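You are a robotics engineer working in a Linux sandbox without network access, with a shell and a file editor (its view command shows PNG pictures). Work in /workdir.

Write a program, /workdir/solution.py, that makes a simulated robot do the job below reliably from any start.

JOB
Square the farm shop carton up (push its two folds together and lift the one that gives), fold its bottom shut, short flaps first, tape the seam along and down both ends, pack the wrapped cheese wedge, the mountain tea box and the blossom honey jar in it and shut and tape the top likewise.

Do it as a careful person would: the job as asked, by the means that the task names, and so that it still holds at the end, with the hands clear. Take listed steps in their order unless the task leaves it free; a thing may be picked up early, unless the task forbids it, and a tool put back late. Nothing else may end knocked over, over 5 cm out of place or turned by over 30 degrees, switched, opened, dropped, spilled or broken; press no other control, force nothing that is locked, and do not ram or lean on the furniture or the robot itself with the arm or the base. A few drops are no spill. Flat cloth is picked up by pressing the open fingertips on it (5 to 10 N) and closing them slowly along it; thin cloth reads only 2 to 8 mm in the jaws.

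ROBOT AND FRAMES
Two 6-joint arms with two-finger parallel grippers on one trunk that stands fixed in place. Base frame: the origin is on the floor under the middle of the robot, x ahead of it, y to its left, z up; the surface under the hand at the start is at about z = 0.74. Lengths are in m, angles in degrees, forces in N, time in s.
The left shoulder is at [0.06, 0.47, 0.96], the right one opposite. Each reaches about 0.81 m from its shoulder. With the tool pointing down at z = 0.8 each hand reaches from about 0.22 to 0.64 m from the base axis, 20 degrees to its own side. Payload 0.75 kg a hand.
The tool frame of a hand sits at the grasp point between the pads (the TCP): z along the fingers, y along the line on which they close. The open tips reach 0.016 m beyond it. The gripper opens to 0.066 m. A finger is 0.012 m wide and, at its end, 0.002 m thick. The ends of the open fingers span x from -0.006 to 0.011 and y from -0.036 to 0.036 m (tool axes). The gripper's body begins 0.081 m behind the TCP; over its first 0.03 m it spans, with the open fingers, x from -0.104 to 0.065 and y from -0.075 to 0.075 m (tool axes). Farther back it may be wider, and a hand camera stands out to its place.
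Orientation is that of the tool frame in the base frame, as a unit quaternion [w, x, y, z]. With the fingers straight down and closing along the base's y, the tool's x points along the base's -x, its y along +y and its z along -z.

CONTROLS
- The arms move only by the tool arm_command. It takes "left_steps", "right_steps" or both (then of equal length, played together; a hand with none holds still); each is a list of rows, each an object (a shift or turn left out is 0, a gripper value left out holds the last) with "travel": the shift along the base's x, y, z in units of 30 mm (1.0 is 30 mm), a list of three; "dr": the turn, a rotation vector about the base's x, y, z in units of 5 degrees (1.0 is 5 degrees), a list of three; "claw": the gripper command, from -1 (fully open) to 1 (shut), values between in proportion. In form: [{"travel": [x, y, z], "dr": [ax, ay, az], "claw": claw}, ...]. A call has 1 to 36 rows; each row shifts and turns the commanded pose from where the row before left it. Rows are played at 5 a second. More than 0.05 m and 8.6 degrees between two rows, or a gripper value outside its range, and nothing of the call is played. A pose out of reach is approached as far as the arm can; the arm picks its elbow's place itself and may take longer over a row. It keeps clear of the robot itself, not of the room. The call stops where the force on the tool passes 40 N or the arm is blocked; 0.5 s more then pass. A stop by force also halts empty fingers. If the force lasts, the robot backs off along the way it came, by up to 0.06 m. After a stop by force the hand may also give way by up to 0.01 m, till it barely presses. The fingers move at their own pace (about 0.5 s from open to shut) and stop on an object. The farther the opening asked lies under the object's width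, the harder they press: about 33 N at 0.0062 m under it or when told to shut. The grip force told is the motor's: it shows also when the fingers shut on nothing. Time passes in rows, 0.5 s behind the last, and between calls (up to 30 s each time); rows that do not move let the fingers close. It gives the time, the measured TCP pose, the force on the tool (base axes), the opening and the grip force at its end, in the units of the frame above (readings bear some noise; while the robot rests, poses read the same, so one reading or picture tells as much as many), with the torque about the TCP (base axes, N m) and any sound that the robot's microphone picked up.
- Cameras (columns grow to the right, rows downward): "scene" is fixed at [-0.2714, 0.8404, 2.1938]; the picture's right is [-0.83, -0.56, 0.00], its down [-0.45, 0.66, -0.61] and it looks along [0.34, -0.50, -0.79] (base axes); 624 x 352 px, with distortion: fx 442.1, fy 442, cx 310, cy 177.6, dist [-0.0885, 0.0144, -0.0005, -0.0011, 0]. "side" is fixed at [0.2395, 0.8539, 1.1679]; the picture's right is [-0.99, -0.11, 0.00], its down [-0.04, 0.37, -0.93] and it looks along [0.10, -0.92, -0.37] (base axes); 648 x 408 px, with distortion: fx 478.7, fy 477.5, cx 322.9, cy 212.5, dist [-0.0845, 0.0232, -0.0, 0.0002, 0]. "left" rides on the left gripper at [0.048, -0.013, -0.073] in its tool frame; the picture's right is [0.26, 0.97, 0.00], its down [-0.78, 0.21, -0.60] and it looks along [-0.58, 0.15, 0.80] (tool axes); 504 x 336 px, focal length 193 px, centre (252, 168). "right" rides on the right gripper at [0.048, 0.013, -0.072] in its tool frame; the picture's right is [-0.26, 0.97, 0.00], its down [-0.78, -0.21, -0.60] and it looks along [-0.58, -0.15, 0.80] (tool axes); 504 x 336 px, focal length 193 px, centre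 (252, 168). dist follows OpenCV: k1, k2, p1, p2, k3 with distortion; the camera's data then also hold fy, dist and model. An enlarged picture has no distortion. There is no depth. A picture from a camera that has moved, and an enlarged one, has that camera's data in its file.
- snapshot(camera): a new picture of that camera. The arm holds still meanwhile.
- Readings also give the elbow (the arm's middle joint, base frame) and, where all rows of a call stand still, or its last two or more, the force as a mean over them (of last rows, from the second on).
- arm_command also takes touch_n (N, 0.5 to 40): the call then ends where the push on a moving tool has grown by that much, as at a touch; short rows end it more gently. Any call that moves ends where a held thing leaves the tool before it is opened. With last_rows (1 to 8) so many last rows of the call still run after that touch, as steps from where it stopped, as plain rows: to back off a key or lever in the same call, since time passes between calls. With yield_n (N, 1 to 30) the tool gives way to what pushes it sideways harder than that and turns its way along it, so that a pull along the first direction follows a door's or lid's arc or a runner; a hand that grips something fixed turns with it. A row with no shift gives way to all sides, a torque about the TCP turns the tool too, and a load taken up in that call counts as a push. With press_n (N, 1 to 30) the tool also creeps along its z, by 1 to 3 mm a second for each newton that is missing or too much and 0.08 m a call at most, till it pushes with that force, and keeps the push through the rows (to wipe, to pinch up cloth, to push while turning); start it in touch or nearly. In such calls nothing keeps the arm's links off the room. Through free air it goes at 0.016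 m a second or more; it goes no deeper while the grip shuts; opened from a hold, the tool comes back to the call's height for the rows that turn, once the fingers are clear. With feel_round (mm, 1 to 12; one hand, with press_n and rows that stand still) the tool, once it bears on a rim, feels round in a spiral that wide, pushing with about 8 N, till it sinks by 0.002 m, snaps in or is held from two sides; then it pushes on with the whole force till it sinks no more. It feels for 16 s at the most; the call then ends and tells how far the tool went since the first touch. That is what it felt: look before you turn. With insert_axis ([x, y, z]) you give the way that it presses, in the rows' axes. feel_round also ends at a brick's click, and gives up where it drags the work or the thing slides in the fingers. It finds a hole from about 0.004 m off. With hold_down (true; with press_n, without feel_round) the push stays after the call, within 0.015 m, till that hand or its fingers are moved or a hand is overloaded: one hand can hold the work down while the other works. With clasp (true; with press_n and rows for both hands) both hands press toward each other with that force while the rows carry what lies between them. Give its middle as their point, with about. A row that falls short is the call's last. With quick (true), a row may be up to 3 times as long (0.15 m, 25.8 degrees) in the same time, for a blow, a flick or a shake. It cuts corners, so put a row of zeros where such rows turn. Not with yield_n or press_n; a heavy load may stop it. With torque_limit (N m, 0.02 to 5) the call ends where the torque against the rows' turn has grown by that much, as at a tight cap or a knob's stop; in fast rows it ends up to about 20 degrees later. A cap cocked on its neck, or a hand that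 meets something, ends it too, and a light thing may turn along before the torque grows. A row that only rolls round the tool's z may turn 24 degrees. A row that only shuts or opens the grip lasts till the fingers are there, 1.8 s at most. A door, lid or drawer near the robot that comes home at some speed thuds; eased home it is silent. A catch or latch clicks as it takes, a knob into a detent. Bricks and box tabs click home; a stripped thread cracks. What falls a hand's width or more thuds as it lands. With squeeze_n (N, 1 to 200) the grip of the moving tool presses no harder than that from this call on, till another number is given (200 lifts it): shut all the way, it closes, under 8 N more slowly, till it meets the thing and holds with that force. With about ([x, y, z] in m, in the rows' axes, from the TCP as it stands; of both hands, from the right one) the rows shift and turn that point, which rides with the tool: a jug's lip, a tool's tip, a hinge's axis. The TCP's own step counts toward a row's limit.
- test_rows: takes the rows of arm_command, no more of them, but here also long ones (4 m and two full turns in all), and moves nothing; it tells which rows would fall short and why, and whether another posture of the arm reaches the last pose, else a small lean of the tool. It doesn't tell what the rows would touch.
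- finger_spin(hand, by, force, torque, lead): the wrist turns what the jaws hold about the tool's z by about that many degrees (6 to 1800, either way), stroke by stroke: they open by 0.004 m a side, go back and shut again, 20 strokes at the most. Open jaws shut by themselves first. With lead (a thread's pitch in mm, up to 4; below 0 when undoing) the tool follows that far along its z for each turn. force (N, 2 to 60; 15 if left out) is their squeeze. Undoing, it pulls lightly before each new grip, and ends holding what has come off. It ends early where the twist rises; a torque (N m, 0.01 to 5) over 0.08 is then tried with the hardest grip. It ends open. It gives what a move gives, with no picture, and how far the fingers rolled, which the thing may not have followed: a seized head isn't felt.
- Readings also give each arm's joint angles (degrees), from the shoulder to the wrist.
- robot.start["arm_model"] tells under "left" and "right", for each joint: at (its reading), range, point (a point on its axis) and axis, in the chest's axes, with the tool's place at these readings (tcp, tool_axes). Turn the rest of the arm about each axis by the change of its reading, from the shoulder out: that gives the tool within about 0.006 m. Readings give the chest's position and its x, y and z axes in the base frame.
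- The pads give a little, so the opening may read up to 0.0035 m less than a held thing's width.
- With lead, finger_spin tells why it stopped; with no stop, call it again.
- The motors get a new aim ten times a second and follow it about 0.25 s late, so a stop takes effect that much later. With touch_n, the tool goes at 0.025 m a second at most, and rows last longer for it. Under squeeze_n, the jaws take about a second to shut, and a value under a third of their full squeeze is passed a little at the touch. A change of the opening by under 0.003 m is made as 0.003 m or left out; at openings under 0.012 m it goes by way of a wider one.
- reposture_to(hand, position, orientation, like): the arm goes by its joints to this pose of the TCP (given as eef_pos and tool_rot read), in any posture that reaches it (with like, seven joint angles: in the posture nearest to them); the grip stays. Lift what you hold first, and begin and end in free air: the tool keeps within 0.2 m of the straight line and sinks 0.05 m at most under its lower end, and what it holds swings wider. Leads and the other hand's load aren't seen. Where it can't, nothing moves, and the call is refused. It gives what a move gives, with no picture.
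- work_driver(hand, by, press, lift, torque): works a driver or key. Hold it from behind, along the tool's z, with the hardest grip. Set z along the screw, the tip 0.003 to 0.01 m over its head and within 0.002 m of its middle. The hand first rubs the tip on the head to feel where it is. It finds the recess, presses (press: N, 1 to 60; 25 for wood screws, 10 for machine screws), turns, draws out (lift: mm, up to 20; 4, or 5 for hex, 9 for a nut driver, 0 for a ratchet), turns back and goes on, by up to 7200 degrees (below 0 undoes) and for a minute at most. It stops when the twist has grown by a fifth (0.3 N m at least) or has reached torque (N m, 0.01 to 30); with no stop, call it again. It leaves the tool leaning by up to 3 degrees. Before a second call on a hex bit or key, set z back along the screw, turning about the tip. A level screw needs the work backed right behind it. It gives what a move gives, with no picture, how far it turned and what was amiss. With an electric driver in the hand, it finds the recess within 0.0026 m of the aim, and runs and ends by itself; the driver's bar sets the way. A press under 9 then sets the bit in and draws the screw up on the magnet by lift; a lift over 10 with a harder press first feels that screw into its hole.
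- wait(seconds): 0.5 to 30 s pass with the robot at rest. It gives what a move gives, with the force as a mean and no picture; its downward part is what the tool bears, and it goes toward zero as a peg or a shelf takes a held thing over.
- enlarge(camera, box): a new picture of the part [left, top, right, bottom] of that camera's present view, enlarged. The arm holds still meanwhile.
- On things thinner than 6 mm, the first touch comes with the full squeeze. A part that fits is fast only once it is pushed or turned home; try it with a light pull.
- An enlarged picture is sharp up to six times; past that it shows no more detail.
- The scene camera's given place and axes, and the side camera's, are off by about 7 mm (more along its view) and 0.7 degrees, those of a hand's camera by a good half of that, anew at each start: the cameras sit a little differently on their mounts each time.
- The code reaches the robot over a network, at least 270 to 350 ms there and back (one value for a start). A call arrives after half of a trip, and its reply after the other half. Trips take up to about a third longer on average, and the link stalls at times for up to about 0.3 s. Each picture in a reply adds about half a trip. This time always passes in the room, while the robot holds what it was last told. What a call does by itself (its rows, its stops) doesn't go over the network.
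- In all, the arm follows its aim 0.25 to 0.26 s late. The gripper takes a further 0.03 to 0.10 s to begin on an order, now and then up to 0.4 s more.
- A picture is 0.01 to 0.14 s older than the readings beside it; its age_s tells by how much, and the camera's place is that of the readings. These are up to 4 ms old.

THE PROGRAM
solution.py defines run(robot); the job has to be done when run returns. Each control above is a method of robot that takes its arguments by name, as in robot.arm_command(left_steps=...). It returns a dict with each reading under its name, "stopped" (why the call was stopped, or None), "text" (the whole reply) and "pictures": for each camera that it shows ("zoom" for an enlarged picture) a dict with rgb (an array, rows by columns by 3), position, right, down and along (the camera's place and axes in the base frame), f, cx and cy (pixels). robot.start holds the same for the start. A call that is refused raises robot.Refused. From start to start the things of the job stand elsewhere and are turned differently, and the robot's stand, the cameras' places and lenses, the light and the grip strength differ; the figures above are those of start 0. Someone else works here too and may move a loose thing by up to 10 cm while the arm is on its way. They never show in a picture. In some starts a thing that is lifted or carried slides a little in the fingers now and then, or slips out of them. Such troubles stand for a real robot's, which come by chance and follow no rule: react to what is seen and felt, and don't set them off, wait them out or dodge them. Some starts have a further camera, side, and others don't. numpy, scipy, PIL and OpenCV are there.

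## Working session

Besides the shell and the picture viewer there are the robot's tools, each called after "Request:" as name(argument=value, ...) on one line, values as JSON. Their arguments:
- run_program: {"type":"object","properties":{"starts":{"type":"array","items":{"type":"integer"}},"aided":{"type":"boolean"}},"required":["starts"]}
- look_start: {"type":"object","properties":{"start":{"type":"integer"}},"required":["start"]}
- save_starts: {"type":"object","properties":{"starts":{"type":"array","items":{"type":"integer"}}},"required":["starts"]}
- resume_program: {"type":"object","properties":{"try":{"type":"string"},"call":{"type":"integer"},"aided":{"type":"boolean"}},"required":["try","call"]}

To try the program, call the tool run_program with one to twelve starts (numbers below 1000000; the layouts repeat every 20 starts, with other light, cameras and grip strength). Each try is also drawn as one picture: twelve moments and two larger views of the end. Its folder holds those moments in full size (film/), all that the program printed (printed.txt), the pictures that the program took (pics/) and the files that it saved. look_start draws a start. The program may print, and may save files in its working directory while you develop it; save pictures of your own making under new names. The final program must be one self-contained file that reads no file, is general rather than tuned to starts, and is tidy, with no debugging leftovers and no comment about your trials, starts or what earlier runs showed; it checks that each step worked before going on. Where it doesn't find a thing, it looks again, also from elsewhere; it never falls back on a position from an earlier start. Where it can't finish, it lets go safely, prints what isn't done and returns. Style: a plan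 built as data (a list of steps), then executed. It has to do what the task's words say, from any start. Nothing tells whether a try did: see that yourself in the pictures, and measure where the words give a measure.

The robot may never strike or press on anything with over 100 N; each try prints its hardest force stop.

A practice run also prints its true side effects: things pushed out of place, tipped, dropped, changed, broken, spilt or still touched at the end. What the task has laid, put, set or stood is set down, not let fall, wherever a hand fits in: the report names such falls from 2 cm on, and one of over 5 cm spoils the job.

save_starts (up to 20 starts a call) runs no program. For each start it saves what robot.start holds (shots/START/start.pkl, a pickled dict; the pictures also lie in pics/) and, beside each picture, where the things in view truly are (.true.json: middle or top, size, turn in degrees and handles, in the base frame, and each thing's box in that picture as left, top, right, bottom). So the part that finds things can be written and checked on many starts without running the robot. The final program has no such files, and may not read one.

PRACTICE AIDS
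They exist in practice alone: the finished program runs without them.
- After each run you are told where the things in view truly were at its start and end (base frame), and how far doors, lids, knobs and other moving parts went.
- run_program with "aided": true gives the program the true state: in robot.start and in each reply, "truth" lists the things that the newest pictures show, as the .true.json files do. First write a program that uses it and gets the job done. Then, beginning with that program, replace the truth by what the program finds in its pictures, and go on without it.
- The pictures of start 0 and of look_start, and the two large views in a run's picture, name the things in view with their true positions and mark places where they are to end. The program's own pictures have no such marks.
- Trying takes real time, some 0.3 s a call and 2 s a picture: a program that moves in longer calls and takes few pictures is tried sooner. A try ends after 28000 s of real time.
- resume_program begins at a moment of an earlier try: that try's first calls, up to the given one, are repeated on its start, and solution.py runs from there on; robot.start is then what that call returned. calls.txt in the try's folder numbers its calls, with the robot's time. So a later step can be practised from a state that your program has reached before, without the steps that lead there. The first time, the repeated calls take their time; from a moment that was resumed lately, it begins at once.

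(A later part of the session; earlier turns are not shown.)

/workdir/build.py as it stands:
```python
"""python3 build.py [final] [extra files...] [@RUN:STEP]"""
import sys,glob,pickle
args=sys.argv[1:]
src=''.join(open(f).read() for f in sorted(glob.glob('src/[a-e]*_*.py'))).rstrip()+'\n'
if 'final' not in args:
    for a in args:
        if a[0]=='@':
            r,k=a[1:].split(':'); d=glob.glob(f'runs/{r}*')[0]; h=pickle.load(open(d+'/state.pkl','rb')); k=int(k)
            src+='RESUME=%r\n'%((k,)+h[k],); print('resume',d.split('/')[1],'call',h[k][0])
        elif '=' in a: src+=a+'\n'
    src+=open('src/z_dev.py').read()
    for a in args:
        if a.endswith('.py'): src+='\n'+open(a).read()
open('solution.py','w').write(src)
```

```bash
cd /workdir; cat src/e_plan.py src/z_dev.py; cat x/p2.py
```

```text
# ---------------------------------------------------------------------------------------------
# The plan
# ---------------------------------------------------------------------------------------------

@dataclass
class Step:
    name: str
    action: callable
    back: int = 0               # after a failure, the work is taken up so many steps earlier


def shutting(end, fold_long_flaps):
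    return [Step("have the carton at the work place", place_carton),
            Step(f"fold the {end}'s long flaps", fold_long_flaps, back=1),
            Step("take the tape gun", take_gun, back=2),
            Step(f"tape the {end}'s far end", tape_far_end, back=3),
            Step(f"tape the {end}'s seam and near end", tape_near_end, back=4),
            Step("put the tape gun back", return_gun, back=-1),
            Step("check the tape gun's place", check_gun),
            Step(f"check the {end}'s tape", check_tape, back=7)]


PLAN = [
    Step("find the flat carton and calibrate the arms", calibrate_arms),
    Step("set the goods aside", make_room),
    Step("slide the flat carton between the arms", centre_carton),
    Step("square the carton up", square_carton, back=1),
    Step("stand it bottom up", stand_bottom_up),
    Step("fold the bottom's short flaps", fold_bottom_short_flaps),
    Step("turn the seam toward the robot", turn_to_work_place),
    *shutting("bottom", fold_both_long_flaps),
    Step("turn the carton upright", turn_upright),
    Step("spread the top's long flaps", spread_long_flaps),
    Step("pack the cheese wedge", partial(pack, thing=CHEESE, along=0.062, roll=20)),
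    Step("pack the tea box", partial(pack, thing=TEA, along=-0.062, roll=-20)),
    Step("pack the honey jar", partial(pack, thing=JAR, along=0, roll=0)),
    Step("fold the top's short flaps", fold_top_short_flaps),
    *shutting("top", fold_top_long_flaps)]
TRIES = 3                       # of any one step


def make_safe(job):
    """Lifts the hands clear, and puts back what one of them still holds."""
    rig, held = job.rig, job.held
    if held and rig[held.side].opening < held.thing.grip_width / 2:
        let_go(job)
    for side, arm in rig.arms.items():
        if not (job.held and held.side == side):
            rig.grip(side, max(arm.opening, 0.02))
    drawn = {side: arm.aim.but(opening=None, push=np.zeros(3)).back(0.03) for side, arm in rig.arms.items()}
    rig.move(drawn, {side: raised(side, pose + Z * 0.08, 0.96) for side, pose in drawn.items()}, step=0.012, free=0)
    if job.held:
        rig.travel({side: PARK[side] for side in SIDES if side != held.side}, above=ALOFT)
        if held.thing is GUN:
            return_gun(job)
        elif held.thing in GUNS:
            let_go(job)
        else:
            set_down(job, held.taken_from)
    rig.travel(PARK, above=ALOFT)


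def run(robot):
    job, number, failures = Job(robot), 0, [0] * len(PLAN)
    while number < len(PLAN):
        step = PLAN[number]
        try:
            step.action(job)
            number += 1
            continue
        except Failed as failure:
            print(f"Could not {step.name}: {failure}.")
        failures[number] += 1
        for _ in range(TRIES):
            try:
                make_safe(job)
                look_again(job)
                if job.gun_astray:
                    check_gun(job)
                break
            except Failed as failure:
                print(f"Could not clear the hands and look again: {failure}.")
        if job.held or failures[number] == TRIES:
            print("Not done: " + "; ".join(step.name for step in PLAN[number:]) + ".")
            return
        number -= step.back
    print("The carton is packed and taped.")
# ======== development hook ========
import pickle, time, traceback
np.set_printoptions(precision=3, suppress=True, linewidth=200)
LOG = open('log.txt', 'w')
def say(*a, **k): print(*a, file=LOG, flush=True, **k)
class Spy:
    def __init__(s, rb, n):
        s.rb = rb; s.n = n; s.start = rb.start; s.Refused = rb.Refused; s.truth = {}; s.fresh = {}; s.last = rb.start; s.note(rb.start)
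    def note(s, r):
        s.fresh = {t['name'].replace('farm shop carton ', ''): t for t in r.get('truth') or []}; s.truth.update(s.fresh)
    def __getattr__(s, k):
        def f(**kw):
            r = getattr(s.rb, k)(**kw); s.n += 1; s.last = r
            if k in ('snapshot', 'enlarge'): s.note(r)
            t = {a: b for a, b in r.items() if not a.startswith(('left_', 'right_', 'chest', 'pictures', 'text', 'truth', 'clock', 'stopped', 'stops so')) and 'joints allow' not in a}
            if 'heard' in r.get('text', '') and 'heard' not in t: t['heard*'] = r['text'].partition('heard')[2][:60]
            if VERBOSE is False and list(t) == ['heard']: t = {}
            if r.get('stopped') or (t and k not in ('snapshot', 'enlarge')): say('   c%d TEXT' % s.n, r.get('stopped'), str(t)[:260])
            return r
        return f
SPY = None; VIEWS = []; TAG = ['']; VERBOSE = globals().get('VERBOSE', True)
_move = Rig.move
def _logged_move(self, *ways, **k):
    try: return _move(self, *ways, **k)
    finally:
        if VERBOSE:
            for side in {s for w in ways for s in w}:
                a = self[side]; say(' c%d' % SPY.n, side[0], a.pose.p, 'e', (a.lag * 1000).round(1), turn_of(a.pose.R @ a.aim.R.T).round(1), 'F', np.round(SPY.last.get(side + '_wrist_force', 0)).astype(int), *(('M', np.round(SPY.last.get(side + '_moment', 0), 1)) if a.load[0] > .2 else ()), 'w', a.opening, 'q', a.joints.round().astype(int))
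Rig.move = _logged_move
_look = Rig.look
def _logged_look(self, side):
    v = _look(self, side); pic = SPY.last['pictures'][side]; a = self[side]
    rec = dict(n=SPY.n, tag=TAG[0], side=side, pic={k: x for k, x in pic.items() if k != 'rgb'}, png=cv2.imencode('.png', pic['rgb'])[1].tobytes(), truth=SPY.fresh, camera=(a.camera.p, a.camera.R), errors=a.errors.copy(), joints=a.joints, opening=a.opening)
    with open('views.pkl', 'ab') as f: pickle.dump(rec, f)
    return v
Rig.look = _logged_look
import copy
THINGS = {t.name: t for t in (CHEESE, TEA, JAR, GUN, FLAT_CARTON)}
def freeze(o):
    if isinstance(o, Thing): return ('@T', o.name)
    if isinstance(o, Pose): return ('@P', o.p.tolist(), o.R.tolist(), o.opening, np.asarray(o.push).tolist())
    if isinstance(o, np.ndarray): return ('@A', o.tolist())
    if isinstance(o, np.generic): return o.item()
    if isinstance(o, (Job, Rig, Arm, Held)): return ('@O', type(o).__name__, freeze({k: v for k, v in o.__dict__.items() if k != 'robot'}))
    if isinstance(o, dict): return {freeze(k): freeze(v) for k, v in o.items()}
    if isinstance(o, (list, tuple)): return type(o)(freeze(v) for v in o)
    return o
def thaw(o):
    if isinstance(o, tuple) and o and isinstance(o[0], str) and o[0][:1] == '@':
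        if o[0] == '@T': return THINGS[o[1]]
        if o[0] == '@P': return Pose(np.array(o[1]), np.array(o[2]), o[3], np.array(o[4]))
        if o[0] == '@A': return np.array(o[1])
        x = object.__new__(globals()[o[1]]); x.__dict__.update(thaw(o[2])); return x
    if isinstance(o, dict): return {thaw(k): thaw(v) for k, v in o.items()}
    if isinstance(o, (list, tuple)): return type(o)(thaw(v) for v in o)
    return o
def true_carton(T, raw=False):
    if not any(k.endswith('wall') and 'now' in t for k, t in T.items()): return None
    th = [180 - t['now'] if k == 'back wall' else t['now'] for k, t in T.items() if k.endswith('wall') and 'now' in t][0]
    e = vec(-cos(th), sin(th), 0); m = vec(sin(th), cos(th), 0)
    W = {'front': -.075 * e - .0015 * Y, 'back': .075 * e + .0015 * Y, 'left': .11 * X + .0015 * m, 'right': -.11 * X - .0015 * m}; P = []; Q = []
    for k, t in T.items():
        w = k.split()
        if w[0] not in W: continue
        if w[1] == 'wall': P.append(W[w[0]]); Q.append(t['centre'])
        else: P.append(W[w[0]] + Z * (.051 if w[0] in ('front', 'back') else .047) * (1 if w[1] == 'top' else -1)); Q.append(t['pivot'])
    if len(P) < 3: return None
    P = np.array(P); Q = np.array(Q); R = Rotation.align_vectors(Q - Q.mean(0), P - P.mean(0))[0].as_matrix(); c = Q.mean(0) - R @ P.mean(0)
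    if raw: return c, R
    return '%s hd %.1f Zz %.2f th %.0f ' % (c, wrap(heading(R[:, 0]), 180), R[2, 2], th) + ' '.join('%s=%.0f' % (''.join(w[0] for w in n.split()), t['now']) for n, t in sorted(T.items()) if n.endswith('flap') and abs(t['now']) > 1.5)
def _wrap(name, after):
    f = globals()[name]
    def g(*a, **k):
        r = f(*a, **k); after(r, *a, **k); return r
    globals()[name] = g
def _watched(r, *a, **k):
    T = {}
    for v in r: T.update(v.truth)
    say('   TRUE c%d' % SPY.n, true_carton(T))
def _searched(r, views, thing, *a):
    t = [v for k, v in views[0].truth.items() if k.endswith(thing.name)]
    say('   search c%d' % SPY.n, thing.name, r, 'true', t and (t[0]['centre'], t[0]['yaw'], t[0].get('tilt')))
def _held(r, job):
    h = job.held; g = h.pose; a = job.rig[h.side]; fit = max(FITS[-2 if h.thing is GUN else -3:], key=lambda f: f.matched.sum()); t = [v for k, v in SPY.fresh.items() if k.endswith(h.thing.name)]; G = a.pose @ g
    mid = vec(-.0367, -.0098, .029) if h.thing is GUN else Z * h.thing.room[2] / 2
    say('   HELD c%d' % SPY.n, h.thing.name, (fit.values * (1, 1000, 1000, 1000)[-len(fit.values):]).round(), 'sup %.2f' % fit.support, 'err mm', t and ((G.place(mid) - t[0]['centre']) * 1000).round())
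FITS = []
_wrap('watch', _watched); _wrap('search', _searched); _wrap('measure_held', _held)
_wrap('is_packed', lambda r, job, t: say('   packed', t.name, r, job.colour_inside[t]))
_wrap('bare_spots', lambda r, job, side, spots, n: say('   bare', n, r))
_wrap('fit_outline', lambda r, *a, **k: FITS.append(r))
_wrap('fit_carton', lambda r, *a: say('   carton', r, 'support', [round(float(f.support), 2) for f in FITS if f.values is r]))
_wrap('calibrate', lambda r, rig, *a: say('   cal', r.values[:3], 'support %.2f' % r.support, (r.matched / (r.in_sight + 10)).round(1), '\n    ', rig['left'].errors[:6].round(1), rig['right'].errors[:6].round(1)))
_wrap('roll', lambda r, job, *w, **k: say('   roll', [np.round(np.hstack(x), 3).tolist() for x in w[-1:]], job.rig.heard))
_look2 = Rig.look
def _look3(self, side):
    v = _look2(self, side); v.truth = SPY.fresh; return v
Rig.look = _look3
class Stop(BaseException): pass
_run = run; _Job = Job; _print = print
def run(robot):
    global SPY
    first, last = 0, globals().get('LAST', 99); hist = {}
    if 'RESUME' in globals():
        first, n, state = RESUME; SPY = Spy(robot, n); job = thaw(state); job.rig.robot = SPY; job.__dict__.setdefault('trim', np.zeros(3)); job.__dict__.setdefault('gun_astray', job.gun_home is not None and job.__dict__.get('gun_left') is None); job.__dict__.setdefault('gun_seat', np.zeros(6))
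    else: SPY = Spy(robot, 0); job = Job(SPY)
    skip = [first]
    def logged(k, step, action):
        def f(job):
            if k < skip[0]: return
            skip[0] = 0
            if k not in hist: hist[k] = (SPY.n, freeze(job)); pickle.dump(hist, open('state.pkl', 'wb'))
            if k > last: raise Stop
            say('== %d %s (call %d)' % (k, step.name, SPY.n)); TAG[0] = k
            try: action(job)
            except Failed as e:
                say('   FAILED c%d' % SPY.n, e, [f.name + ':%d' % f.lineno for f in traceback.extract_tb(e.__traceback__)][1:4])
                if globals().get('HALT'): raise Stop
                raise
        return f
    for k, step in enumerate(PLAN): step.action = logged(k, step, step.action)
    try:
        _Job.__init__ = lambda self, r: self.__dict__.update(job.__dict__)
        _run(SPY)
    except Stop: pass
    except Exception as e: say(traceback.format_exc()); print('CRASH', repr(e))
    print('calls', SPY.n)
CAMS = {}
def zoom(point, half, tag, cam='scene'):
    if cam not in CAMS: CAMS[cam] = SPY.snapshot(camera=cam)['pictures'][cam]
    p = CAMS[cam]; d = np.asarray(point) - p['position']; z = d @ p['along']; u = p['cx'] + p['f'] * (d @ p['right']) / z; v = p['cy'] + p['f'] * (d @ p['down']) / z; r = p['f'] * half / z
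    h, w = p['rgb'].shape[:2]
    im = SPY.enlarge(camera=cam, box=[int(max(u - r * 1.3, 0)), int(max(v - r, 0)), int(min(u + r * 1.3, w)), int(min(v + r, h))])['pictures']['zoom']['rgb']
    cv2.imwrite('z%03d_%s.png' % (SPY.n, tag), im[:, :, ::-1])
def _t(job):
    global VERBOSE
    rig=job.rig; job.nudge=job.trim=np.zeros(3); job.gun_astray=False
    def tr(tag=''):
        SPY.snapshot(camera='scene'); t=SPY.fresh.get('red tape gun'); say('   GUN c%d'%SPY.n,tag,t and (t['centre'],t['yaw'],t['tilt'],t['handles'])); zoom((.35,-.4,.76),.4,'gun')
    for where in POINTS:
        try:
            say('#### drop at',where); lift_gun(job)
            if where>1: swing_gun(job,SWING[where])
            else:
                swing_gun(job,SWING[270]); a=raised('right',SWING[270],OVER_CARTON); rig.travel({'right':a},free=0)
                b=gun_at(job,WALL+.015,LIFTED,72)['right']; qa,qb=inverse('right',a),inverse('right',b)
                if where: rig.travel({'right':forward('right',qa+(qb-qa)*where)},free=0)
            rig.send('arm_command',right_steps=[{'claw':1}]+[{}]*8,squeeze_n=1); rig.wait(1); rig['right'].restart(); say('   w',rig['right'].opening)
            rig.grip('right',WIDE); rig['right'].opening=0; tr('dropped')
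            make_safe(job); look_again(job); check_gun(job); tr('back')
        except Failed as e:
            say('FAILED c%d'%SPY.n,e,[f.name + ':%d' % f.lineno for f in traceback.extract_tb(e.__traceback__)][1:5]); tr('end'); break
    raise Stop
PLAN[13].action=_t
```

```bash
cd /workdir; python3 build.py; python3 dry2.py 0 6 11 2>&1 | grep -v "^The carton is\|^calls\|^Not done\|^Could" | tail -20; python3 build.py "POINTS=(120,240,0,.5,1)" x/p2.py @097_start24:13
```

```text
0 cpu 8 clock 1347
   == 5 fold the bottom's !!! c92 ['gap 0.027']
   == 8 fold the bottom's !!! c106 ['gap 0.026']
6 cpu 8 clock 1337
   == 5 fold the bottom's !!! c91 ['gap 0.027']
   == 8 fold the bottom's !!! c105 ['gap 0.026']
11 cpu 8 clock 1333
   == 5 fold the bottom's !!! c89 ['gap 0.027']
   == 8 fold the bottom's !!! c103 ['gap 0.026']
resume 097_start24 call 354
```

```bash
cd /workdir; cat src/b_arms.py; sed -n 1,150p src/c_vision.py
```

```text
# ---------------------------------------------------------------------------------------------
# Moving the arms
# ---------------------------------------------------------------------------------------------

JOINT_PLAY = vec(0.16, 0.56, 0.48, 0.19, 0.24, 0.18)    # degrees by which a joint trails its order
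JOINT_SAG = vec(0, 0.09, 0.07, 0.5, 0.4, 1.0)           # degrees per N m of the arm's own weight
JOINT_GIVE = vec(0.45, 0.2, 0.2, 0.6, 0.55, 0.8)        # degrees per N m of a load or a push
ROWS_PER_CALL = 36

# An arm's errors: its joints' offsets, its base's tilt and shift, its camera's turn and shift.
OFFSETS, BASE_TILT, BASE_SHIFT = slice(0, 6), slice(6, 8), slice(8, 11)
CAMERA_TURN, CAMERA_SHIFT = slice(11, 14), slice(14, 17)
ERROR_SPREAD = np.r_[2, 0.5, 0.5, 3, 3, 3, [0.25] * 2, [0.003] * 3, [0.35] * 3, [0.003] * 3]


def true_pose(side, joints, errors):
    tool, tilt = forward(side, joints + errors[OFFSETS]), turn([*errors[BASE_TILT], 0])
    return Pose(SHOULDER[side] + errors[BASE_SHIFT] + tilt @ (tool.p - SHOULDER[side]), tilt @ tool.R)


def true_joints(side, pose, errors):
    back = turn([*errors[BASE_TILT], 0]).T
    return inverse(side, Pose(SHOULDER[side] + back @ (pose.p - SHOULDER[side] - errors[BASE_SHIFT]),
                              back @ pose.R))


def joint_torques(side, q, forces):
    """The torque on each joint from (point, force, number of joints that carry it) entries."""
    _, points, axes = chain(side, q)
    torques = np.zeros(6)
    for point, force, carried_by in forces:
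        torques[:carried_by] += (axes * np.cross(point - points, force)).sum(1)[:carried_by]
    return torques


def own_weight(side, q):
    pose, (shoulder, _, elbow, wrist, _, _), _ = chain(side, q)
    masses = [(0.3 * shoulder + 0.7 * elbow, 0.8, 2), (0.65 * elbow + 0.35 * wrist, 0.32, 3),
              (0.2 * elbow + 0.8 * wrist, 0.41, 4), (pose.place([0, 0, -0.16]), 0.12, 5),
              (pose.place([-0.02, 0, -0.09]), 0.6, 6)]
    return joint_torques(side, q, [(at, -9.81 * mass * Z, n) for at, mass, n in masses])


class Arm:
    """One arm: turns true poses into orders, allowing for its joints' offsets, play and give."""

    def __init__(self, side, start):
        self.side = side
        self.errors = np.zeros_like(ERROR_SPREAD)
        self.load = (0.0, TIP)          # mass in the hand, and where it acts
        self.contact = TIP              # where pushes act
        self.take_reading(start)
        self.restart()
        self.order = forward(side, self.joints - JOINT_SAG * own_weight(side, self.joints))
        self.camera = mounting(self, start["pictures"][side])

    def take_reading(self, reply):
        side = self.side
        w, x, y, z = reply[side + "_tool_rot"]
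        self.read = Pose(vec(*reply[side + "_eef_pos"]), Rotation.from_quat([x, y, z, w]).as_matrix())
        self.joints = np.delete(vec(*reply[side + "_joint angles"]), 2) * JOINT_SIGN[side]
        self.opening, self.moment = reply[side + "_grip_width"], vec(*reply[side + "_moment"])

    def restart(self):
        """After a stop the robot takes the pose that it has reached as its order."""
        self.order, self.aim = self.read, self.pose
        self.drag, self.trim = np.zeros(6), np.zeros(6)

    @property
    def pose(self):
        return true_pose(self.side, self.joints, self.errors)

    @property
    def lag(self):
        """How far the tool is from where it was sent."""
        return self.pose.p - self.aim.p

    def correct(self, share):
        error = np.r_[self.lag, turn_of(self.pose.R @ self.aim.R.T)]
        if norm(error[:3]) < 0.04:
            self.trim -= share * error

    def row_to(self, target):
        """The row that takes the tool to a nearby true pose."""
        side = self.side
        before, q = true_joints(side, self.aim, self.errors), true_joints(side, target, self.errors)
        if q is None:
            raise Failed(f"a pose is out of the {side} arm's reach")
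        if before is not None:
            self.drag = np.clip(self.drag + wrap(q - before) / 0.3, -1, 1)
        mass, middle = self.load
        effort = joint_torques(side, q, [(target.place(self.contact), target.push, 6),
                                         (target.place(middle), 9.81 * mass * Z, 6)])
        wanted = forward(side, q - self.errors[OFFSETS] + JOINT_PLAY * self.drag
                         - JOINT_SAG * own_weight(side, q) + JOINT_GIVE * effort)
        shift = wanted.p + self.trim[:3] - self.order.p
        spin = turn_of(turn(self.trim[3:]) @ wanted.R @ self.order.R.T)
        shift *= min(1, 0.049 / (norm(shift) + 1e-9))
        spin *= min(1, 8.5 / (norm(spin) + 1e-9))
        self.order, self.aim = Pose(self.order.p + shift, turn(spin) @ self.order.R), target
        row = {"travel": (shift / 0.03).tolist(), "dr": (spin / 5).tolist()}
        if target.opening is not None:
            row["claw"] = claw(target.opening)
        return row


def mounting(arm, picture):
    """The pose of a hand's camera in its tool frame."""
    tool = forward(arm.side, arm.joints)
    axes = Rotation.from_matrix(np.array([picture[key] for key in ("right", "down", "along")]).T)
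    return Pose(tool.R.T @ (picture["position"] - tool.p), tool.R.T @ axes.as_matrix())


def claw(opening):
    return float(np.clip(1 - 2 * opening / WIDE, -1, 1))


def between(a, b, share):
    return Pose(a.p + (b.p - a.p) * share, turn(turn_of(b.R @ a.R.T) * share) @ a.R, b.opening,
                a.push + (b.push - a.push) * share)


class Rig:
    """Both arms and the robot's controls."""

    def __init__(self, robot):
        self.robot = robot
        self.arms = {side: Arm(side, robot.start) for side in SIDES}
        self.heard = ""

    def __getitem__(self, side):
        return self.arms[side]

    def send(self, control, **arguments):
        try:
            reply = getattr(self.robot, control)(**arguments)
        except self.robot.Refused as refusal:
            raise Failed(f"the robot refused a call: {refusal}")
        for arm in self.arms.values():
            arm.take_reading(reply)
        self.heard += reply["text"].partition("heard")[2].partition("\n")[0]
        return reply

    def move(self, *ways, step=0.03, swing=7, rest=0, free=0.5, must=True):
        """Moves in straight lines through waypoints, each a dict of poses by side.

        step and swing limit each row, and rest adds rows that stand still. free is the share of
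        the remaining error that later moves make up for: 0 where a hand touches something.
        Returns whether the move ran to its end; with must, a stop is a failure.
        """
        last = {side: self[side].aim for way in ways for side in way}
        rows = []
        for way in ways:
            count = max(1, *(int(np.ceil(max(norm(pose.p - last[side].p) / step,
                                             norm(turn_of(pose.R @ last[side].R.T)) / swing) - 1e-6))
                             for side, pose in way.items()))
            rows += [{side: between(last[side], way.get(side, last[side]), k / count) for side in last}
                     for k in range(1, count + 1)]
            last.update(way)
        if any(norm(drawn_in(side, pose).p - pose.p) > 0.03 for row in rows for side, pose in row.items()):
            raise Failed("a move leads out of the arms' reach")
        rows = [{side: drawn_in(side, pose) for side, pose in row.items()} for row in rows + [last] * rest]
        shortfalls = 0
        while rows:
            reply = self.send("arm_command", **{side + "_steps": [self[side].row_to(row[side])
                                                                  for row in rows[:ROWS_PER_CALL]] for side in last})
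            short = re.search(r"out of reach.*?row (\d+)", reply["text"])
            rows, shortfalls = rows[int(short[1]) if short else ROWS_PER_CALL:], shortfalls + bool(short)
            if short or reply["stopped"]:
                for side in last:
                    self[side].restart()
            astray = short and not rows and any(norm(self[side].pose.p - last[side].p) > 0.012 for side in last)
            if astray or shortfalls > 6 or reply["stopped"] and not short:
                if must:
                    raise Failed("an arm was stopped on its way")
                return False
        for side in last:
            self[side].correct(free)
        return True

    def travel(self, targets, above=0.0, free=0.5):
        """Swings by the joints to far poses, with the hands no lower than at either end of the way.

        Each hand first rises to the height `above`, and comes down from there at the end.
        """
        starts = {side: self[side].aim for side in targets}
        high = [{side: raised(side, pose, above) for side, pose in end.items()} for end in (starts, targets)]
        ends = {side: [inverse(side, end[side]) for end in high] for side in targets}
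        if any(q is None for pair in ends.values() for q in pair):
            raise Failed("a pose is out of the arms' reach")
        count = int(max(np.abs(b - a).max() for a, b in ends.values()) / 5) + 1
        ways = [{side: pose.but(opening=None, push=np.zeros(3)) for side, pose in high[0].items()}]
        for k in range(1, count + 1):
            ways.append({})
            for side, (a, b) in ends.items():
                pose = forward(side, a + (b - a) * k / count)
                floor = min(lowest(end[side]) for end in high)
                ways[-1][side] = raised(side, pose.but(opening=targets[side].opening), floor)
        ways += [{side: between(high[1][side], pose, k / 10) for side, pose in targets.items()}
                 for k in range(1, 10) if any(high[1][side].p[2] > pose.p[2] + 0.1 for side, pose in targets.items())]
        self.move(*ways, targets, step=0.03, swing=8, rest=2, free=free)

    def grip(self, side, opening, squeeze=200):
        """Sets the opening, waits for the fingers and returns the opening that they reached."""
        rows = [{"claw": claw(opening)}] + [{}] * (2 if opening else 6)
        for _ in range(3):
            reply = self.send("arm_command", **{side + "_steps": rows}, squeeze_n=squeeze)
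            if not reply["stopped"] and "out of reach" not in reply["text"]:
                break
            self[side].restart()
        return self[side].opening

    def wait(self, seconds):
        self.send("wait", seconds=seconds)

    def look(self, side):
        return View(self[side], self.robot.snapshot(camera=side)["pictures"][side])



# ---------------------------------------------------------------------------------------------
# Seeing: pictures, and fitting a thing's outline to them
# ---------------------------------------------------------------------------------------------

COLOURS = {     # ranges of hue (degrees) and saturation
    "card": ((24, 39), (0.23, 0.58)),
    "yellow": ((38.5, 70), (0.2, 0.64)),
    "gold": ((33.5, 58), (0.55, 1)),
    "green": ((85, 175), (0.13, 1)),
    "red": ((-15, 14), (0.42, 1)),
    "tape": ((17, 37), (0.57, 1))}
LABELLED = ("yellow", "green")          # things of these colours bear white print
PLATFORM = block([-0.2, 0.19], [-0.66, 0.66], [0.79, 0.835])


class View:
    """A picture from a hand camera, with its colours made neutral and the robot masked out."""

    def __init__(self, arm, picture):
        self.arm, self.joints, self.tool = arm, arm.joints, arm.pose
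        self.on_hand = mounting(arm, picture)
        self.focal, self.centre = picture["f"], vec(picture["cx"], picture["cy"]) - 0.5
        rgb = cv2.GaussianBlur(picture["rgb"].astype(np.float32), (0, 0), 0.6) + 1
        tints = (rgb / rgb.mean(2, keepdims=True))[(rgb.min(2) > 50) & (rgb.max(2) < 235)][::7]
        cast = np.ones(3)
        for within in (0.2, 0.1, 0.05):
            cast = np.median(np.r_[[cast], tints[np.abs(tints - cast).max(1) < within]], axis=0)
        rgb = (rgb / cast).astype(np.float32)
        hue, self.saturation, self.value = cv2.split(cv2.cvtColor(rgb, cv2.COLOR_RGB2HSV))
        self.hue, self.chroma = wrap(hue), rgb - rgb.mean(2, keepdims=True)
        finger = np.r_[block([-0.006, 0.011], [-0.003, 0.005], [0.018]),
                       block([-0.028, 0.028], [0.003, 0.029], [-0.045])] + Y * arm.opening / 2
        self.past_fingers = ~self.cover([self.tool.place(finger), self.tool.place(finger * (1, -1, 1))])
        self.known = self.past_fingers & ~self.cover([PLATFORM]) & (self.value > 35)
        self.maps, self.weight = {}, 1

    def camera(self, errors=None):
        """The camera's true pose, by the arm's known errors or by trial ones."""
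        errors = self.arm.errors if errors is None else errors
        tool = true_pose(self.arm.side, self.joints, errors)
        return Pose(tool.place(self.on_hand.p + errors[CAMERA_SHIFT]),
                    tool.R @ turn(errors[CAMERA_TURN]) @ self.on_hand.R)

    def project(self, points, camera=None):
        camera = camera or self.camera()
        local = (points - camera.p) @ camera.R
        return self.centre + self.focal * local[..., :2] / np.maximum(local[..., 2:], 0.005)

    def on_level(self, pixel, height):
        """The point at a given height that a pixel shows."""
        camera = self.camera()
        ray = camera.R @ np.r_[(pixel - self.centre) / self.focal, 1]
        return camera.p + ray * (height - camera.p[2]) / min(ray[2], -0.01)

    def cover(self, solids, camera=None):
        """The pixels that convex solids cover."""
        camera = camera or self.camera()
        mask = np.zeros(self.value.shape, np.uint8)
        for corners in solids:
            depth = (corners - camera.p) @ camera.R[:, 2] - 0.005
            cuts = [a + (b - a) * da / (da - db) for a, da in zip(corners[depth > 0], depth[depth > 0])
                    for b, db in zip(corners[depth <= 0], depth[depth <= 0])]
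            if depth.max() > 0:
                pixels = self.project(np.array([*corners[depth > 0], *cuts]), camera)
                cv2.fillConvexPoly(mask, cv2.convexHull(np.int32(pixels * 4)), 1, shift=2)
        return mask > 0

    def with_glare(self, mask):
        """Adds the small bright patches that border on a mask, since bare metal mirrors the lamps."""
        least = np.where(self.hue > 33, max(195, 1.2 * np.median(self.value)), 228)
        _, patches = cv2.connectedComponents(cv2.medianBlur(((self.value > least) & ~mask).astype(np.uint8), 3))
        near = cv2.dilate(mask.astype(np.uint8), np.ones((7, 7)))
        sizes, borders = np.bincount(patches.ravel()), np.bincount(patches.ravel(), near.ravel())
        glare = ((borders > 0.5 * np.sqrt(sizes)) & (sizes < 3500))[patches]
        return cv2.morphologyEx((mask | glare).astype(np.uint8), cv2.MORPH_CLOSE, np.ones((3, 3))) > 0

    def evidence(self, colour):
        """For each pixel 1 where it has the colour, -1 where it has not and 0 where it is hidden."""
        if colour not in self.maps:
            hues, saturations = COLOURS[colour]
            mask = ((hues[0] < self.hue) & (self.hue < hues[1]) & (self.value > (25 if colour == "red" else 42))
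                    & (saturations[0] < self.saturation) & (self.saturation <= saturations[1]))
            mask = cv2.medianBlur(mask.astype(np.uint8), 3) > 0
            if colour == "gold":
                mask = self.with_glare(mask)
            if colour in LABELLED:
                mask = binary_fill_holes(mask)
            telling = (self.value > 65 * (colour != "red")) & ((self.value < 240) | (colour not in LABELLED))
            self.maps[colour] = np.where(mask, 1, -1 * telling).astype(np.float32) * self.known
        return self.maps[colour]


def sample(image, pixels):
    return map_coordinates(image, [pixels[..., 1], pixels[..., 0]], order=1)


def outline(view, parts, camera):
    """Points on the outline of convex parts: the two corners that each lies between, its share of
    the way from one to the other, its outward normal in the picture and its part's colour."""
    rows, first = [], 0
    covers = {colour: view.cover([c for other, c in parts if other == colour], camera).astype(np.float32)
              for colour in {colour for colour, _ in parts}}
    for colour, corners in parts:
        pixels = view.project(corners, camera)
        hull = cv2.convexHull(pixels.astype(np.float32), returnPoints=False)[:, 0]
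        ahead = (corners - camera.p) @ camera.R[:, 2] > 0.01
        for a, b in zip(hull, np.roll(hull, -1)):
            side = pixels[b] - pixels[a]
            count = min(int(norm(side) / 6 + 0.7), 60) * (ahead[a] and ahead[b])
            rows += [(first + a, first + b, (k + 0.5) / count, side[1] / norm(side), -side[0] / norm(side),
                      list(COLOURS).index(colour)) for k in range(count)]
        first += len(corners)
    rows = np.array(rows).reshape(-1, 6)
    beyond = view.project(points_of(rows, parts), camera) + 3 * rows[:, 3:5]
    for colour, cover in covers.items():
        rows[(rows[:, 5] == list(COLOURS).index(colour)) & (sample(cover, beyond) > 0.5), 5] = -1
    return rows[rows[:, 5] >= 0]


def points_of(rows, parts):
    corners = np.concatenate([corners for _, corners in parts])
    a, b, share = corners[rows[:, 0].astype(int)], corners[rows[:, 1].astype(int)], rows[:, 2:3]
    return a + (b - a) * share


def match_edges(view, parts, camera, reach):
    """The outline's points that have an edge of their colour within reach (pixels), where those
    edges lie, and how many points are in plain sight."""
    rows = outline(view, parts, camera)
    pixels, normals = view.project(points_of(rows, parts), camera), rows[:, 3:5]
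    steps = np.arange(-reach - 3, reach + 4)
    lines = pixels[:, None] + steps[:, None] * normals[:, None]
    profile = np.zeros(lines.shape[:2])
    for k in np.unique(rows[:, 5]):
        profile[rows[:, 5] == k] = sample(view.evidence(list(COLOURS)[int(k)]), lines[rows[:, 5] == k])
    pairs = (profile[:, 1:] + profile[:, :-1]) / 2
    strength = np.minimum(pairs[:, :-5], -pairs[:, 5:])
    best = (np.minimum(strength, 0.7) - 0.2 * np.abs(steps[3:-3]) / reach).argmax(1)
    found = strength[np.arange(len(rows)), best] > 0.5
    near = steps[3:-3][best, None] + np.arange(-3.5, 3.6, 0.5)
    lines = pixels[:, None] + near[..., None] * normals[:, None]
    tones = np.stack([sample(view.chroma[..., k], lines) for k in range(3)], axis=2)
    change = np.linalg.norm(tones[:, 2:] - tones[:, :-2], axis=2)
    weight = np.maximum(change - 0.5 * change.max(1, keepdims=True, initial=0), 0) + 1e-9
    edges = pixels + normals * ((weight * near[:, 1:-1]).sum(1) / weight.sum(1))[:, None]
    in_sight = np.abs(profile[:, [reach, -reach - 1]]).min(1) > 0.9
    return rows[found], edges[found], int((in_sight | found).sum())
```

Request:
resume_program(try="097_start24", call=354, aided=true)

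```text
start 24: the program ran to its end; ended at 1003 s after 47 calls; force stops 0; side effects: none; picture: runs/099_start24/film.png
truly, at the start (base frame, m): farm shop carton middle [0.299, -0.181, 0.742], turned -84.0 degrees; wrapped cheese wedge middle [0.395, 0.15, 0.76], turned 57.0 degrees; farm shop carton inside top [0.254, -0.186, 0.818], turned -84.0 degrees; mountain tea box middle [0.557, -0.071, 0.76], turned -159.0 degrees; blossom honey jar middle [0.281, 0.179, 0.771], turned -70.0 degrees; farm shop carton back wall middle [0.316, -0.33, 0.751], turned to 178.0 degrees (shut 90.0, open 0.0); farm shop carton back top flap middle [0.404, -0.32, 0.751], turned to 0.0 degrees (shut 90.0, open 0.0); farm shop carton left top flap middle [0.379, -0.137, 0.748], turned to 0.0 degrees (shut 90.0, open 0.0); farm shop carton front top flap middle [0.387, -0.171, 0.742], turned to 0.0 degrees (shut 90.0, open 0.0); farm shop carton back bottom flap middle [0.227, -0.34, 0.751], turned to 0.0 degrees (shut 90.0, open 0.0); farm shop carton left wall middle [0.295, -0.146, 0.748], turned to 2.0 degrees (shut 90.0, open 0.0); farm shop carton front bottom flap middle [0.21, -0.191, 0.742], turned to 0.0 degrees (shut 90.0, open 0.0); farm shop carton left bottom flap middle [0.21, -0.156, 0.748], turned to 0.0 degrees (shut 90.0, open 0.0); leaflet middle [0.664, -0.371, 0.873], turned -91.0 degrees
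truly, at the end (base frame, m): farm shop carton middle [0.339, -0.07, 0.866], turned -18.0 degrees; wrapped cheese wedge middle [0.578, 0.259, 0.76], turned -1.0 degrees; farm shop carton inside top [0.363, 0.003, 0.911], turned -18.0 degrees; mountain tea box middle [0.577, 0.167, 0.76], turned 180.0 degrees; blossom honey jar middle [0.252, 0.22, 0.771], turned -71.0 degrees; farm shop carton back bottom flap middle [0.37, 0.041, 0.917], turned to 90.5 degrees (shut 90.0, open 0.0); farm shop carton left bottom flap middle [0.291, 0.028, 0.909], turned to 95.9 degrees (shut 90.0, open 0.0); farm shop carton front bottom flap middle [0.351, -0.034, 0.917], turned to 90.3 degrees (shut 90.0, open 0.0); farm shop carton back wall middle [0.382, 0.078, 0.866], turned to 88.2 degrees (shut 90.0, open 0.0); farm shop carton right bottom flap middle [0.43, -0.02, 0.911], turned to 92.7 degrees (shut 90.0, open 0.0); farm shop carton left wall middle [0.255, 0.039, 0.866], turned to 91.8 degrees (shut 90.0, open 0.0); farm shop carton right wall middle [0.467, -0.031, 0.866], turned to 91.8 degrees (shut 90.0, open 0.0); farm shop carton front top flap middle [0.339, -0.07, 0.778], turned to -0.9 degrees (shut 90.0, open 0.0); farm shop carton back top flap middle [0.382, 0.077, 0.778], turned to 1.4 degrees (shut 90.0, open 0.0); farm shop carton left top flap middle [0.255, 0.039, 0.782], turned to -0.0 degrees (shut 90.0, open 0.0); farm shop carton right top flap middle [0.467, -0.031, 0.782], turned to 0.0 degrees (shut 90.0, open 0.0)
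truly, parts that move: farm shop carton back wall turns from 90 (shut) to 0 (open) degrees: 178 at the start, 88.2 to 178 on the way, 88.2 at the end; farm shop carton back top flap turns from 90 (shut) to 0 (open) degrees: 0 at the start, 0 to 1.4 on the way, 1.4 at the end; farm shop carton left top flap turns from 90 (shut) to 0 (open) degrees: 0 at the start, 0 to 0 on the way, -0 at the end; farm shop carton front top flap turns from 90 (shut) to 0 (open) degrees: 0 at the start, -0.9 to 0 on the way, -0.9 at the end; farm shop carton back bottom flap turns from 90 (shut) to 0 (open) degrees: 0 at the start, 0 to 90.5 on the way, 90.5 at the end; farm shop carton left wall turns from 90 (shut) to 0 (open) degrees: 2 at the start, 2 to 91.8 on the way, 91.8 at the end; farm shop carton front bottom flap turns from 90 (shut) to 0 (open) degrees: 0 at the start, 0 to 90.3 on the way, 90.3 at the end; farm shop carton left bottom flap turns from 90 (shut) to 0 (open) degrees: 0 at the start, 0 to 95.9 on the way, 95.9 at the end
calls 401
```

```bash
cd /workdir; sed -n 150,396p src/c_vision.py
```

```text
@dataclass
class Fit:
    values: np.ndarray
    matched: np.ndarray     # by view: points of the outline that lie on an edge
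    in_sight: np.ndarray    # by view: points of the outline that are not hidden

    @property
    def support(self):
        return self.matched.sum() / (self.in_sight.sum() + 5)


def fit_outline(views, shape, guess, spread, reaches=(14, 7, 3), cameras=None):
    """Adjusts the values of shape(values), a list of (colour, corners), till its outline lies on
    the views' edges. spread says how far each value is likely to be from its guess."""
    fixed = [view.camera() for view in views]
    cameras = cameras or (lambda _: fixed)
    guess, spread = np.asarray(guess, float), np.asarray(spread, float)

    def misses(scaled):
        values = guess + scaled * spread
        parts = shape(values)
        return [((view.project(points_of(rows, parts), camera) - edges) * rows[:, 3:5]).sum(1)
                for view, camera, (rows, edges, _) in zip(views, cameras(values), matches)]

    def costs(scaled):
        pixels = np.concatenate(misses(scaled))
        weights = np.repeat([view.weight for view in views], [len(rows) for rows, _, _ in matches])
        return np.r_[weights * pixels / (1 + (pixels / slack) ** 2) ** 0.35, 2 * scaled]

    scaled = np.zeros(len(guess))
    for reach in reaches:
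        values, slack = guess + scaled * spread, reach / 3
        parts = shape(values)
        matches = [match_edges(view, parts, camera, reach) for view, camera in zip(views, cameras(values))]
        scaled = least_squares(costs, scaled, max_nfev=5).x
    return Fit(guess + scaled * spread, np.array([(np.abs(m) < 1.5).sum() for m in misses(scaled)]),
               np.array([count for _, _, count in matches]))


def covered(views, parts):
    """The evidence for the parts' colours in all the pixels that they cover."""
    return np.concatenate([view.evidence(colour)[view.cover([c for other, c in parts if other == colour])]
                           for view in views for colour in {colour for colour, _ in parts}])


def overlap(views, parts):
    evidence = covered(views, parts)
    return evidence.sum() / (np.abs(evidence).sum() + 100)


def blobs(view, colour, height):
    """Where over the table the larger patches of a colour lie, if they are at a given height."""
    _, _, stats, middles = cv2.connectedComponentsWithStats((view.evidence(colour) > 0).astype(np.uint8))
    order = [k for k in np.argsort(-stats[:, 4]) if k and stats[k, 4] > 60]
    spots = [view.on_level(middles[k], height) for k in order]
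    return [spot[:2] for spot in spots if 0.15 < spot[0] < 0.8 and -0.9 < spot[1] < 0.55][:5]


# ---------------------------------------------------------------------------------------------
# The things of the job
# ---------------------------------------------------------------------------------------------

LENGTH, WIDTH, FLAP, BOARD = 0.22, 0.15, 0.075, 0.003       # the carton's inner measures
LONG_HINGE, SHORT_HINGE = 0.051, 0.047                      # from its middle along its height
FLAT = 2.3                                                  # its corner's angle while it lies flat
UPRIGHT, BOTTOM_UP = 0.7925, 0.8665                         # its middle's height, on its bottom or on flaps
LYING = np.array([Y, Z, X]).T


def carton_parts(frame, corner, upper=(0, 0, 0, 0), lower=0):
    """The carton's walls and flaps. The frame's x is along its length and z toward the upper flaps,
    whose angles are given in the order -y, +x, +y, -x; corner is the angle between its walls."""
    across = vec(-cos(corner), sin(corner), 0) * WIDTH / 2
    posts = [s * X * LENGTH / 2 + t * across for s, t in ((-1, -1), (1, -1), (1, 1), (-1, 1))]
    solids = []
    for k, angle in enumerate(upper):
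        start, end = posts[k], posts[(k + 1) % 4]
        length, hinge = norm(end - start), (LONG_HINGE, SHORT_HINGE)[k % 2]
        wall = Pose(start, rz(heading(end - start)))
        solids.append(wall.place(block([0, length], [-BOARD, 0], [-hinge, hinge])))
        flap = block([BOARD, length - BOARD], [-BOARD / 2, BOARD / 2], [0, FLAP])
        for end, fold in ((1, angle), (-1, lower)):
            solids.append(wall.place((flap @ rx(fold) + vec(0, -BOARD / 2, hinge)) * (1, 1, end)))
    return [("card", frame.place(solid)) for solid in solids]


def lying_frame(x, y, yaw, corner):
    return Pose(vec(x, y, TABLE + BOARD + sin(corner) * WIDTH / 2), rz(yaw) @ LYING)


def lying_carton(values):
    return carton_parts(lying_frame(*values), values[3])


def table_frame(place):
    return Pose(vec(place[0], place[1], TABLE), rz(place[2]))


@dataclass(eq=False)
class Thing:
    """A rigid thing on the table; its place is its x, y and yaw."""
    name: str
    parts: list                 # (colour, corners) in its own frame; it is spotted by the first
    turns: range                # the yaws from which it is fitted
    room: np.ndarray            # half its length, half its width, and its height
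    grip: np.ndarray = None     # where the TCP holds it, in its own frame
    grip_turns: tuple = None    # the hand's yaws about it
    grip_width: float = None

    def shape(self, place):
        return self.posed(table_frame(place))

    def posed(self, frame):
        return [(colour, frame.place(corners)) for colour, corners in self.parts]

    def footprint(self, place):
        return table_frame(place).place(block(np.linspace(-1, 1, 7), (-1, 0, 1), [0]) * self.room)

    def touches(self, place, points, margin):
        frame = table_frame(place)
        return bool((np.abs((points - frame.p) @ frame.R) < self.room + margin).all(1).any())


CHEESE = Thing("cheese wedge", [("yellow", np.r_[block([-0.0595], [-0.0265, 0.0265], [0, 0.038]),
                                                 block([0.0595], [-0.012, 0.012], [0, 0.038])])],
               range(0, 360, 20), vec(0.06, 0.026, 0.04), vec(-0.008, 0, 0.03), (0, 180), 0.04)
TEA = Thing("tea box", [("green", block([-0.0545, 0.0545], [-0.0255, 0.0255], [0, 0.039]))],
            range(0, 180, 20), vec(0.055, 0.026, 0.04), vec(0, 0, 0.03), (0, 180), 0.051)
JAR = Thing("honey jar", [("gold", drum(0, 0, 0.021, [0.043, 0.062]))],
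            range(1), vec(0.026, 0.026, 0.062), vec(0, 0, 0.05), tuple(range(0, 360, 30)), 0.043)
HANDLE = rounded((-0.192, -0.0575), (-0.039, -0.015), (0.012, 0.046), 0.006)
GUN = Thing("tape gun", [("red", drum(0, 0, 0.0364, [0.053, 0.054])), ("tape", drum(0, 0, 0.0538, [0.004, 0.054])),
                         ("red", HANDLE)],
            range(0, 360, 15), vec(0.19, 0.075, 0.06), vec(-0.0817, -0.027, 0.019), (180, 187, 173, 194), 0.023)
FLAT_CARTON = Thing("flat carton", [(colour, corners - Z * TABLE) for colour, corners in lying_carton((0, 0, 0, FLAT))],
                    range(-90, 90, 15), vec(0.127, 0.187, 0.012))
GOODS = (CHEESE, TEA, JAR)
ROLLER = vec(0.1053, -0.0618, 0.029)    # the middle of the gun's roller, in the gun's frame
ROLLER_RADIUS, ROLLER_HALF = 0.012, 0.025
LOOSE_TAPE = vec(*((x, y, z) for x, y in ((0.048, 0.0244), (0.0946, -0.0672), (0.1, -0.0728), (0.107, -0.0738))
                   for z in (0.005, 0.053)))
HELD_GUN = [("tape", drum(0, 0, 0.0525, [0.004, 0.054])), ("red", HANDLE), ("tape", LOOSE_TAPE)]
TAIL = vec(-0.14, -0.027, 0.029)        # held here, the gun hangs straight down


def fallen_gun(roll, pitch, height, grip_width):
    """The gun as it rests on another side, in a frame under its handle."""
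    R = ry(pitch) @ rx(roll)
    pose = Pose(Z * height - R @ HANDLE.mean(0) * (1, 1, 0), R)
    grip = np.maximum(pose.place(TAIL), (-1, -1, 0.021))
    return Thing(GUN.name, GUN.posed(pose)[:0:-1], GUN.turns, vec(0.24, 0.08, 0.12), grip, (0, 180), grip_width)


UPTURNED_GUN = fallen_gun(180, -4.5, 0.06, 0.023)
GUN_ON_ROLLER, GUN_ON_ROLL = fallen_gun(90, -7, 0.061, 0.033), fallen_gun(-90, -21.5, 0.054, 0.033)
GUNS = (GUN, UPTURNED_GUN, GUN_ON_ROLLER, GUN_ON_ROLL)


def likely_places(views, thing):
    """Rough places of a thing, by how well it would cover patches of its colour, the best first."""
    colour, corners = thing.parts[0]
    shifts = block(*[(-0.05, 0, 0.05) if thing is FLAT_CARTON else [0]] * 2, [0])
    places = [np.r_[spot, yaw] + shift for spot in blobs(views[0], colour, TABLE + corners[:, 2].mean())
              for shift in shifts for yaw in thing.turns]
    scores = np.array([covered(views, thing.shape(place)).sum() for place in places])
    return [places[k] for k in np.argsort(-scores)[:5] if scores[k] > 0]


def search(views, thing, known=None):
    """The place of a thing as the views show it, or None if its outline has too little support.
    Of yaws that look alike, it gives the one nearest to that of a known place."""
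    def shape(values):
        return thing.posed(table_frame(values) + Z * values[3])

    def filled(fit):
        return overlap(views, [part for part in shape(fit.values) if part[0] == thing.parts[0][0]])

    guesses = likely_places(views, thing) + ([] if known is None else [known])
    fits = [fit_outline(views, shape, np.r_[place, 0], (0.05, 0.05, 30, 0.003), (20, 10, 5, 3)) for place in guesses]
    least = 0.55 if known is None else 0.35
    fits = [fit for fit in fits if fit.support > least and filled(fit) > 0.3 and abs(fit.values[3]) < 0.012]
    if not fits:
        return None
    x, y, yaw, _ = max(fits, key=lambda fit: (3 * fit.matched - fit.in_sight).sum()).values
    near = 0 if known is None else known[2]
    return vec(x, y, near + wrap(yaw - near, thing.turns.stop - thing.turns.start))


def calibrate(rig, views, guess):
    """Finds both arms' errors, and the flat carton's place, from views of that carton."""
    def errors(values, side):
        return values[3:].reshape(2, -1)[list(SIDES).index(side)]

    fit = fit_outline(views, FLAT_CARTON.shape,
                      np.r_[guess, 0 * ERROR_SPREAD, 0 * ERROR_SPREAD],
                      np.r_[0.05, 0.05, 10, ERROR_SPREAD, ERROR_SPREAD], (40, 25, 15, 8, 4, 3, 3),
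                      lambda values: [view.camera(errors(values, view.arm.side)) for view in views])
    for side in SIDES:
        rig[side].errors = errors(fit.values, side)
        rig[side].aim = rig[side].pose
    return fit


# ---------------------------------------------------------------------------------------------
# Choosing where to look from
# ---------------------------------------------------------------------------------------------

GAZE = ry(-16)                          # its z is the middle of what a hand camera sees past the fingers
PARK = {side: Pose(vec(0.3, 0.42 * s, 1.06), rz(-10 * s) @ DOWN, WIDE) for side, s in SIDES.items()}


def looking_at(arm, target, distance, toward, tilt, yaw):
    """The pose in which a hand's camera sees a target along a line that leans toward a heading."""
    sight = leaning(toward, tilt, yaw)
    return tips_at(target - sight[:, 2] * distance, sight @ GAZE.T, arm.camera.p, opening=WIDE)


def viewpoints(arm, target, distances, floor, tilts=(8, 25, 42), near=0.2, far=0.56):
    """All poses on a coarse grid from which a hand's camera has a clear view of a target."""
    poses = []
    for way in itertools.product(distances, range(0, 360, 30), tilts, range(0, 360, 30)):
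        pose = looking_at(arm, target, *way)
        points = pose.place(HAND_POINTS)
        if (points[:, 2].min() > floor and points[:, 0].max() < far and pose.place(arm.camera.p)[0] > near
                and reachable(arm.side, pose)):
            poses.append(pose)
    return poses


def nearest(side, poses):
    """The pose whose posture is nearest to the parked one."""
    parked = inverse(side, PARK[side])
    return min(poses, key=lambda pose: norm(inverse(side, pose) - parked))


def most_varied(arm, poses, count):
    """So many of the poses, starting with the nearest, that their joint angles differ most."""
    joints = np.array([inverse(arm.side, pose) for pose in poses])
    gaps = np.linalg.norm((joints[:, None] - joints) * (1.5, 1.5, 1.5, 1, 1, 0.5), axis=2)
    chosen = [int(np.abs(joints - arm.joints).max(1).argmin())]
    while len(chosen) < count:
        chosen.append(int(gaps[chosen].min(0).argmax()))
    tour = [chosen.pop(0)]
    while chosen:
        tour.append(chosen.pop(gaps[tour[-1], chosen].argmin()))
    return [poses[k] for k in tour]
```

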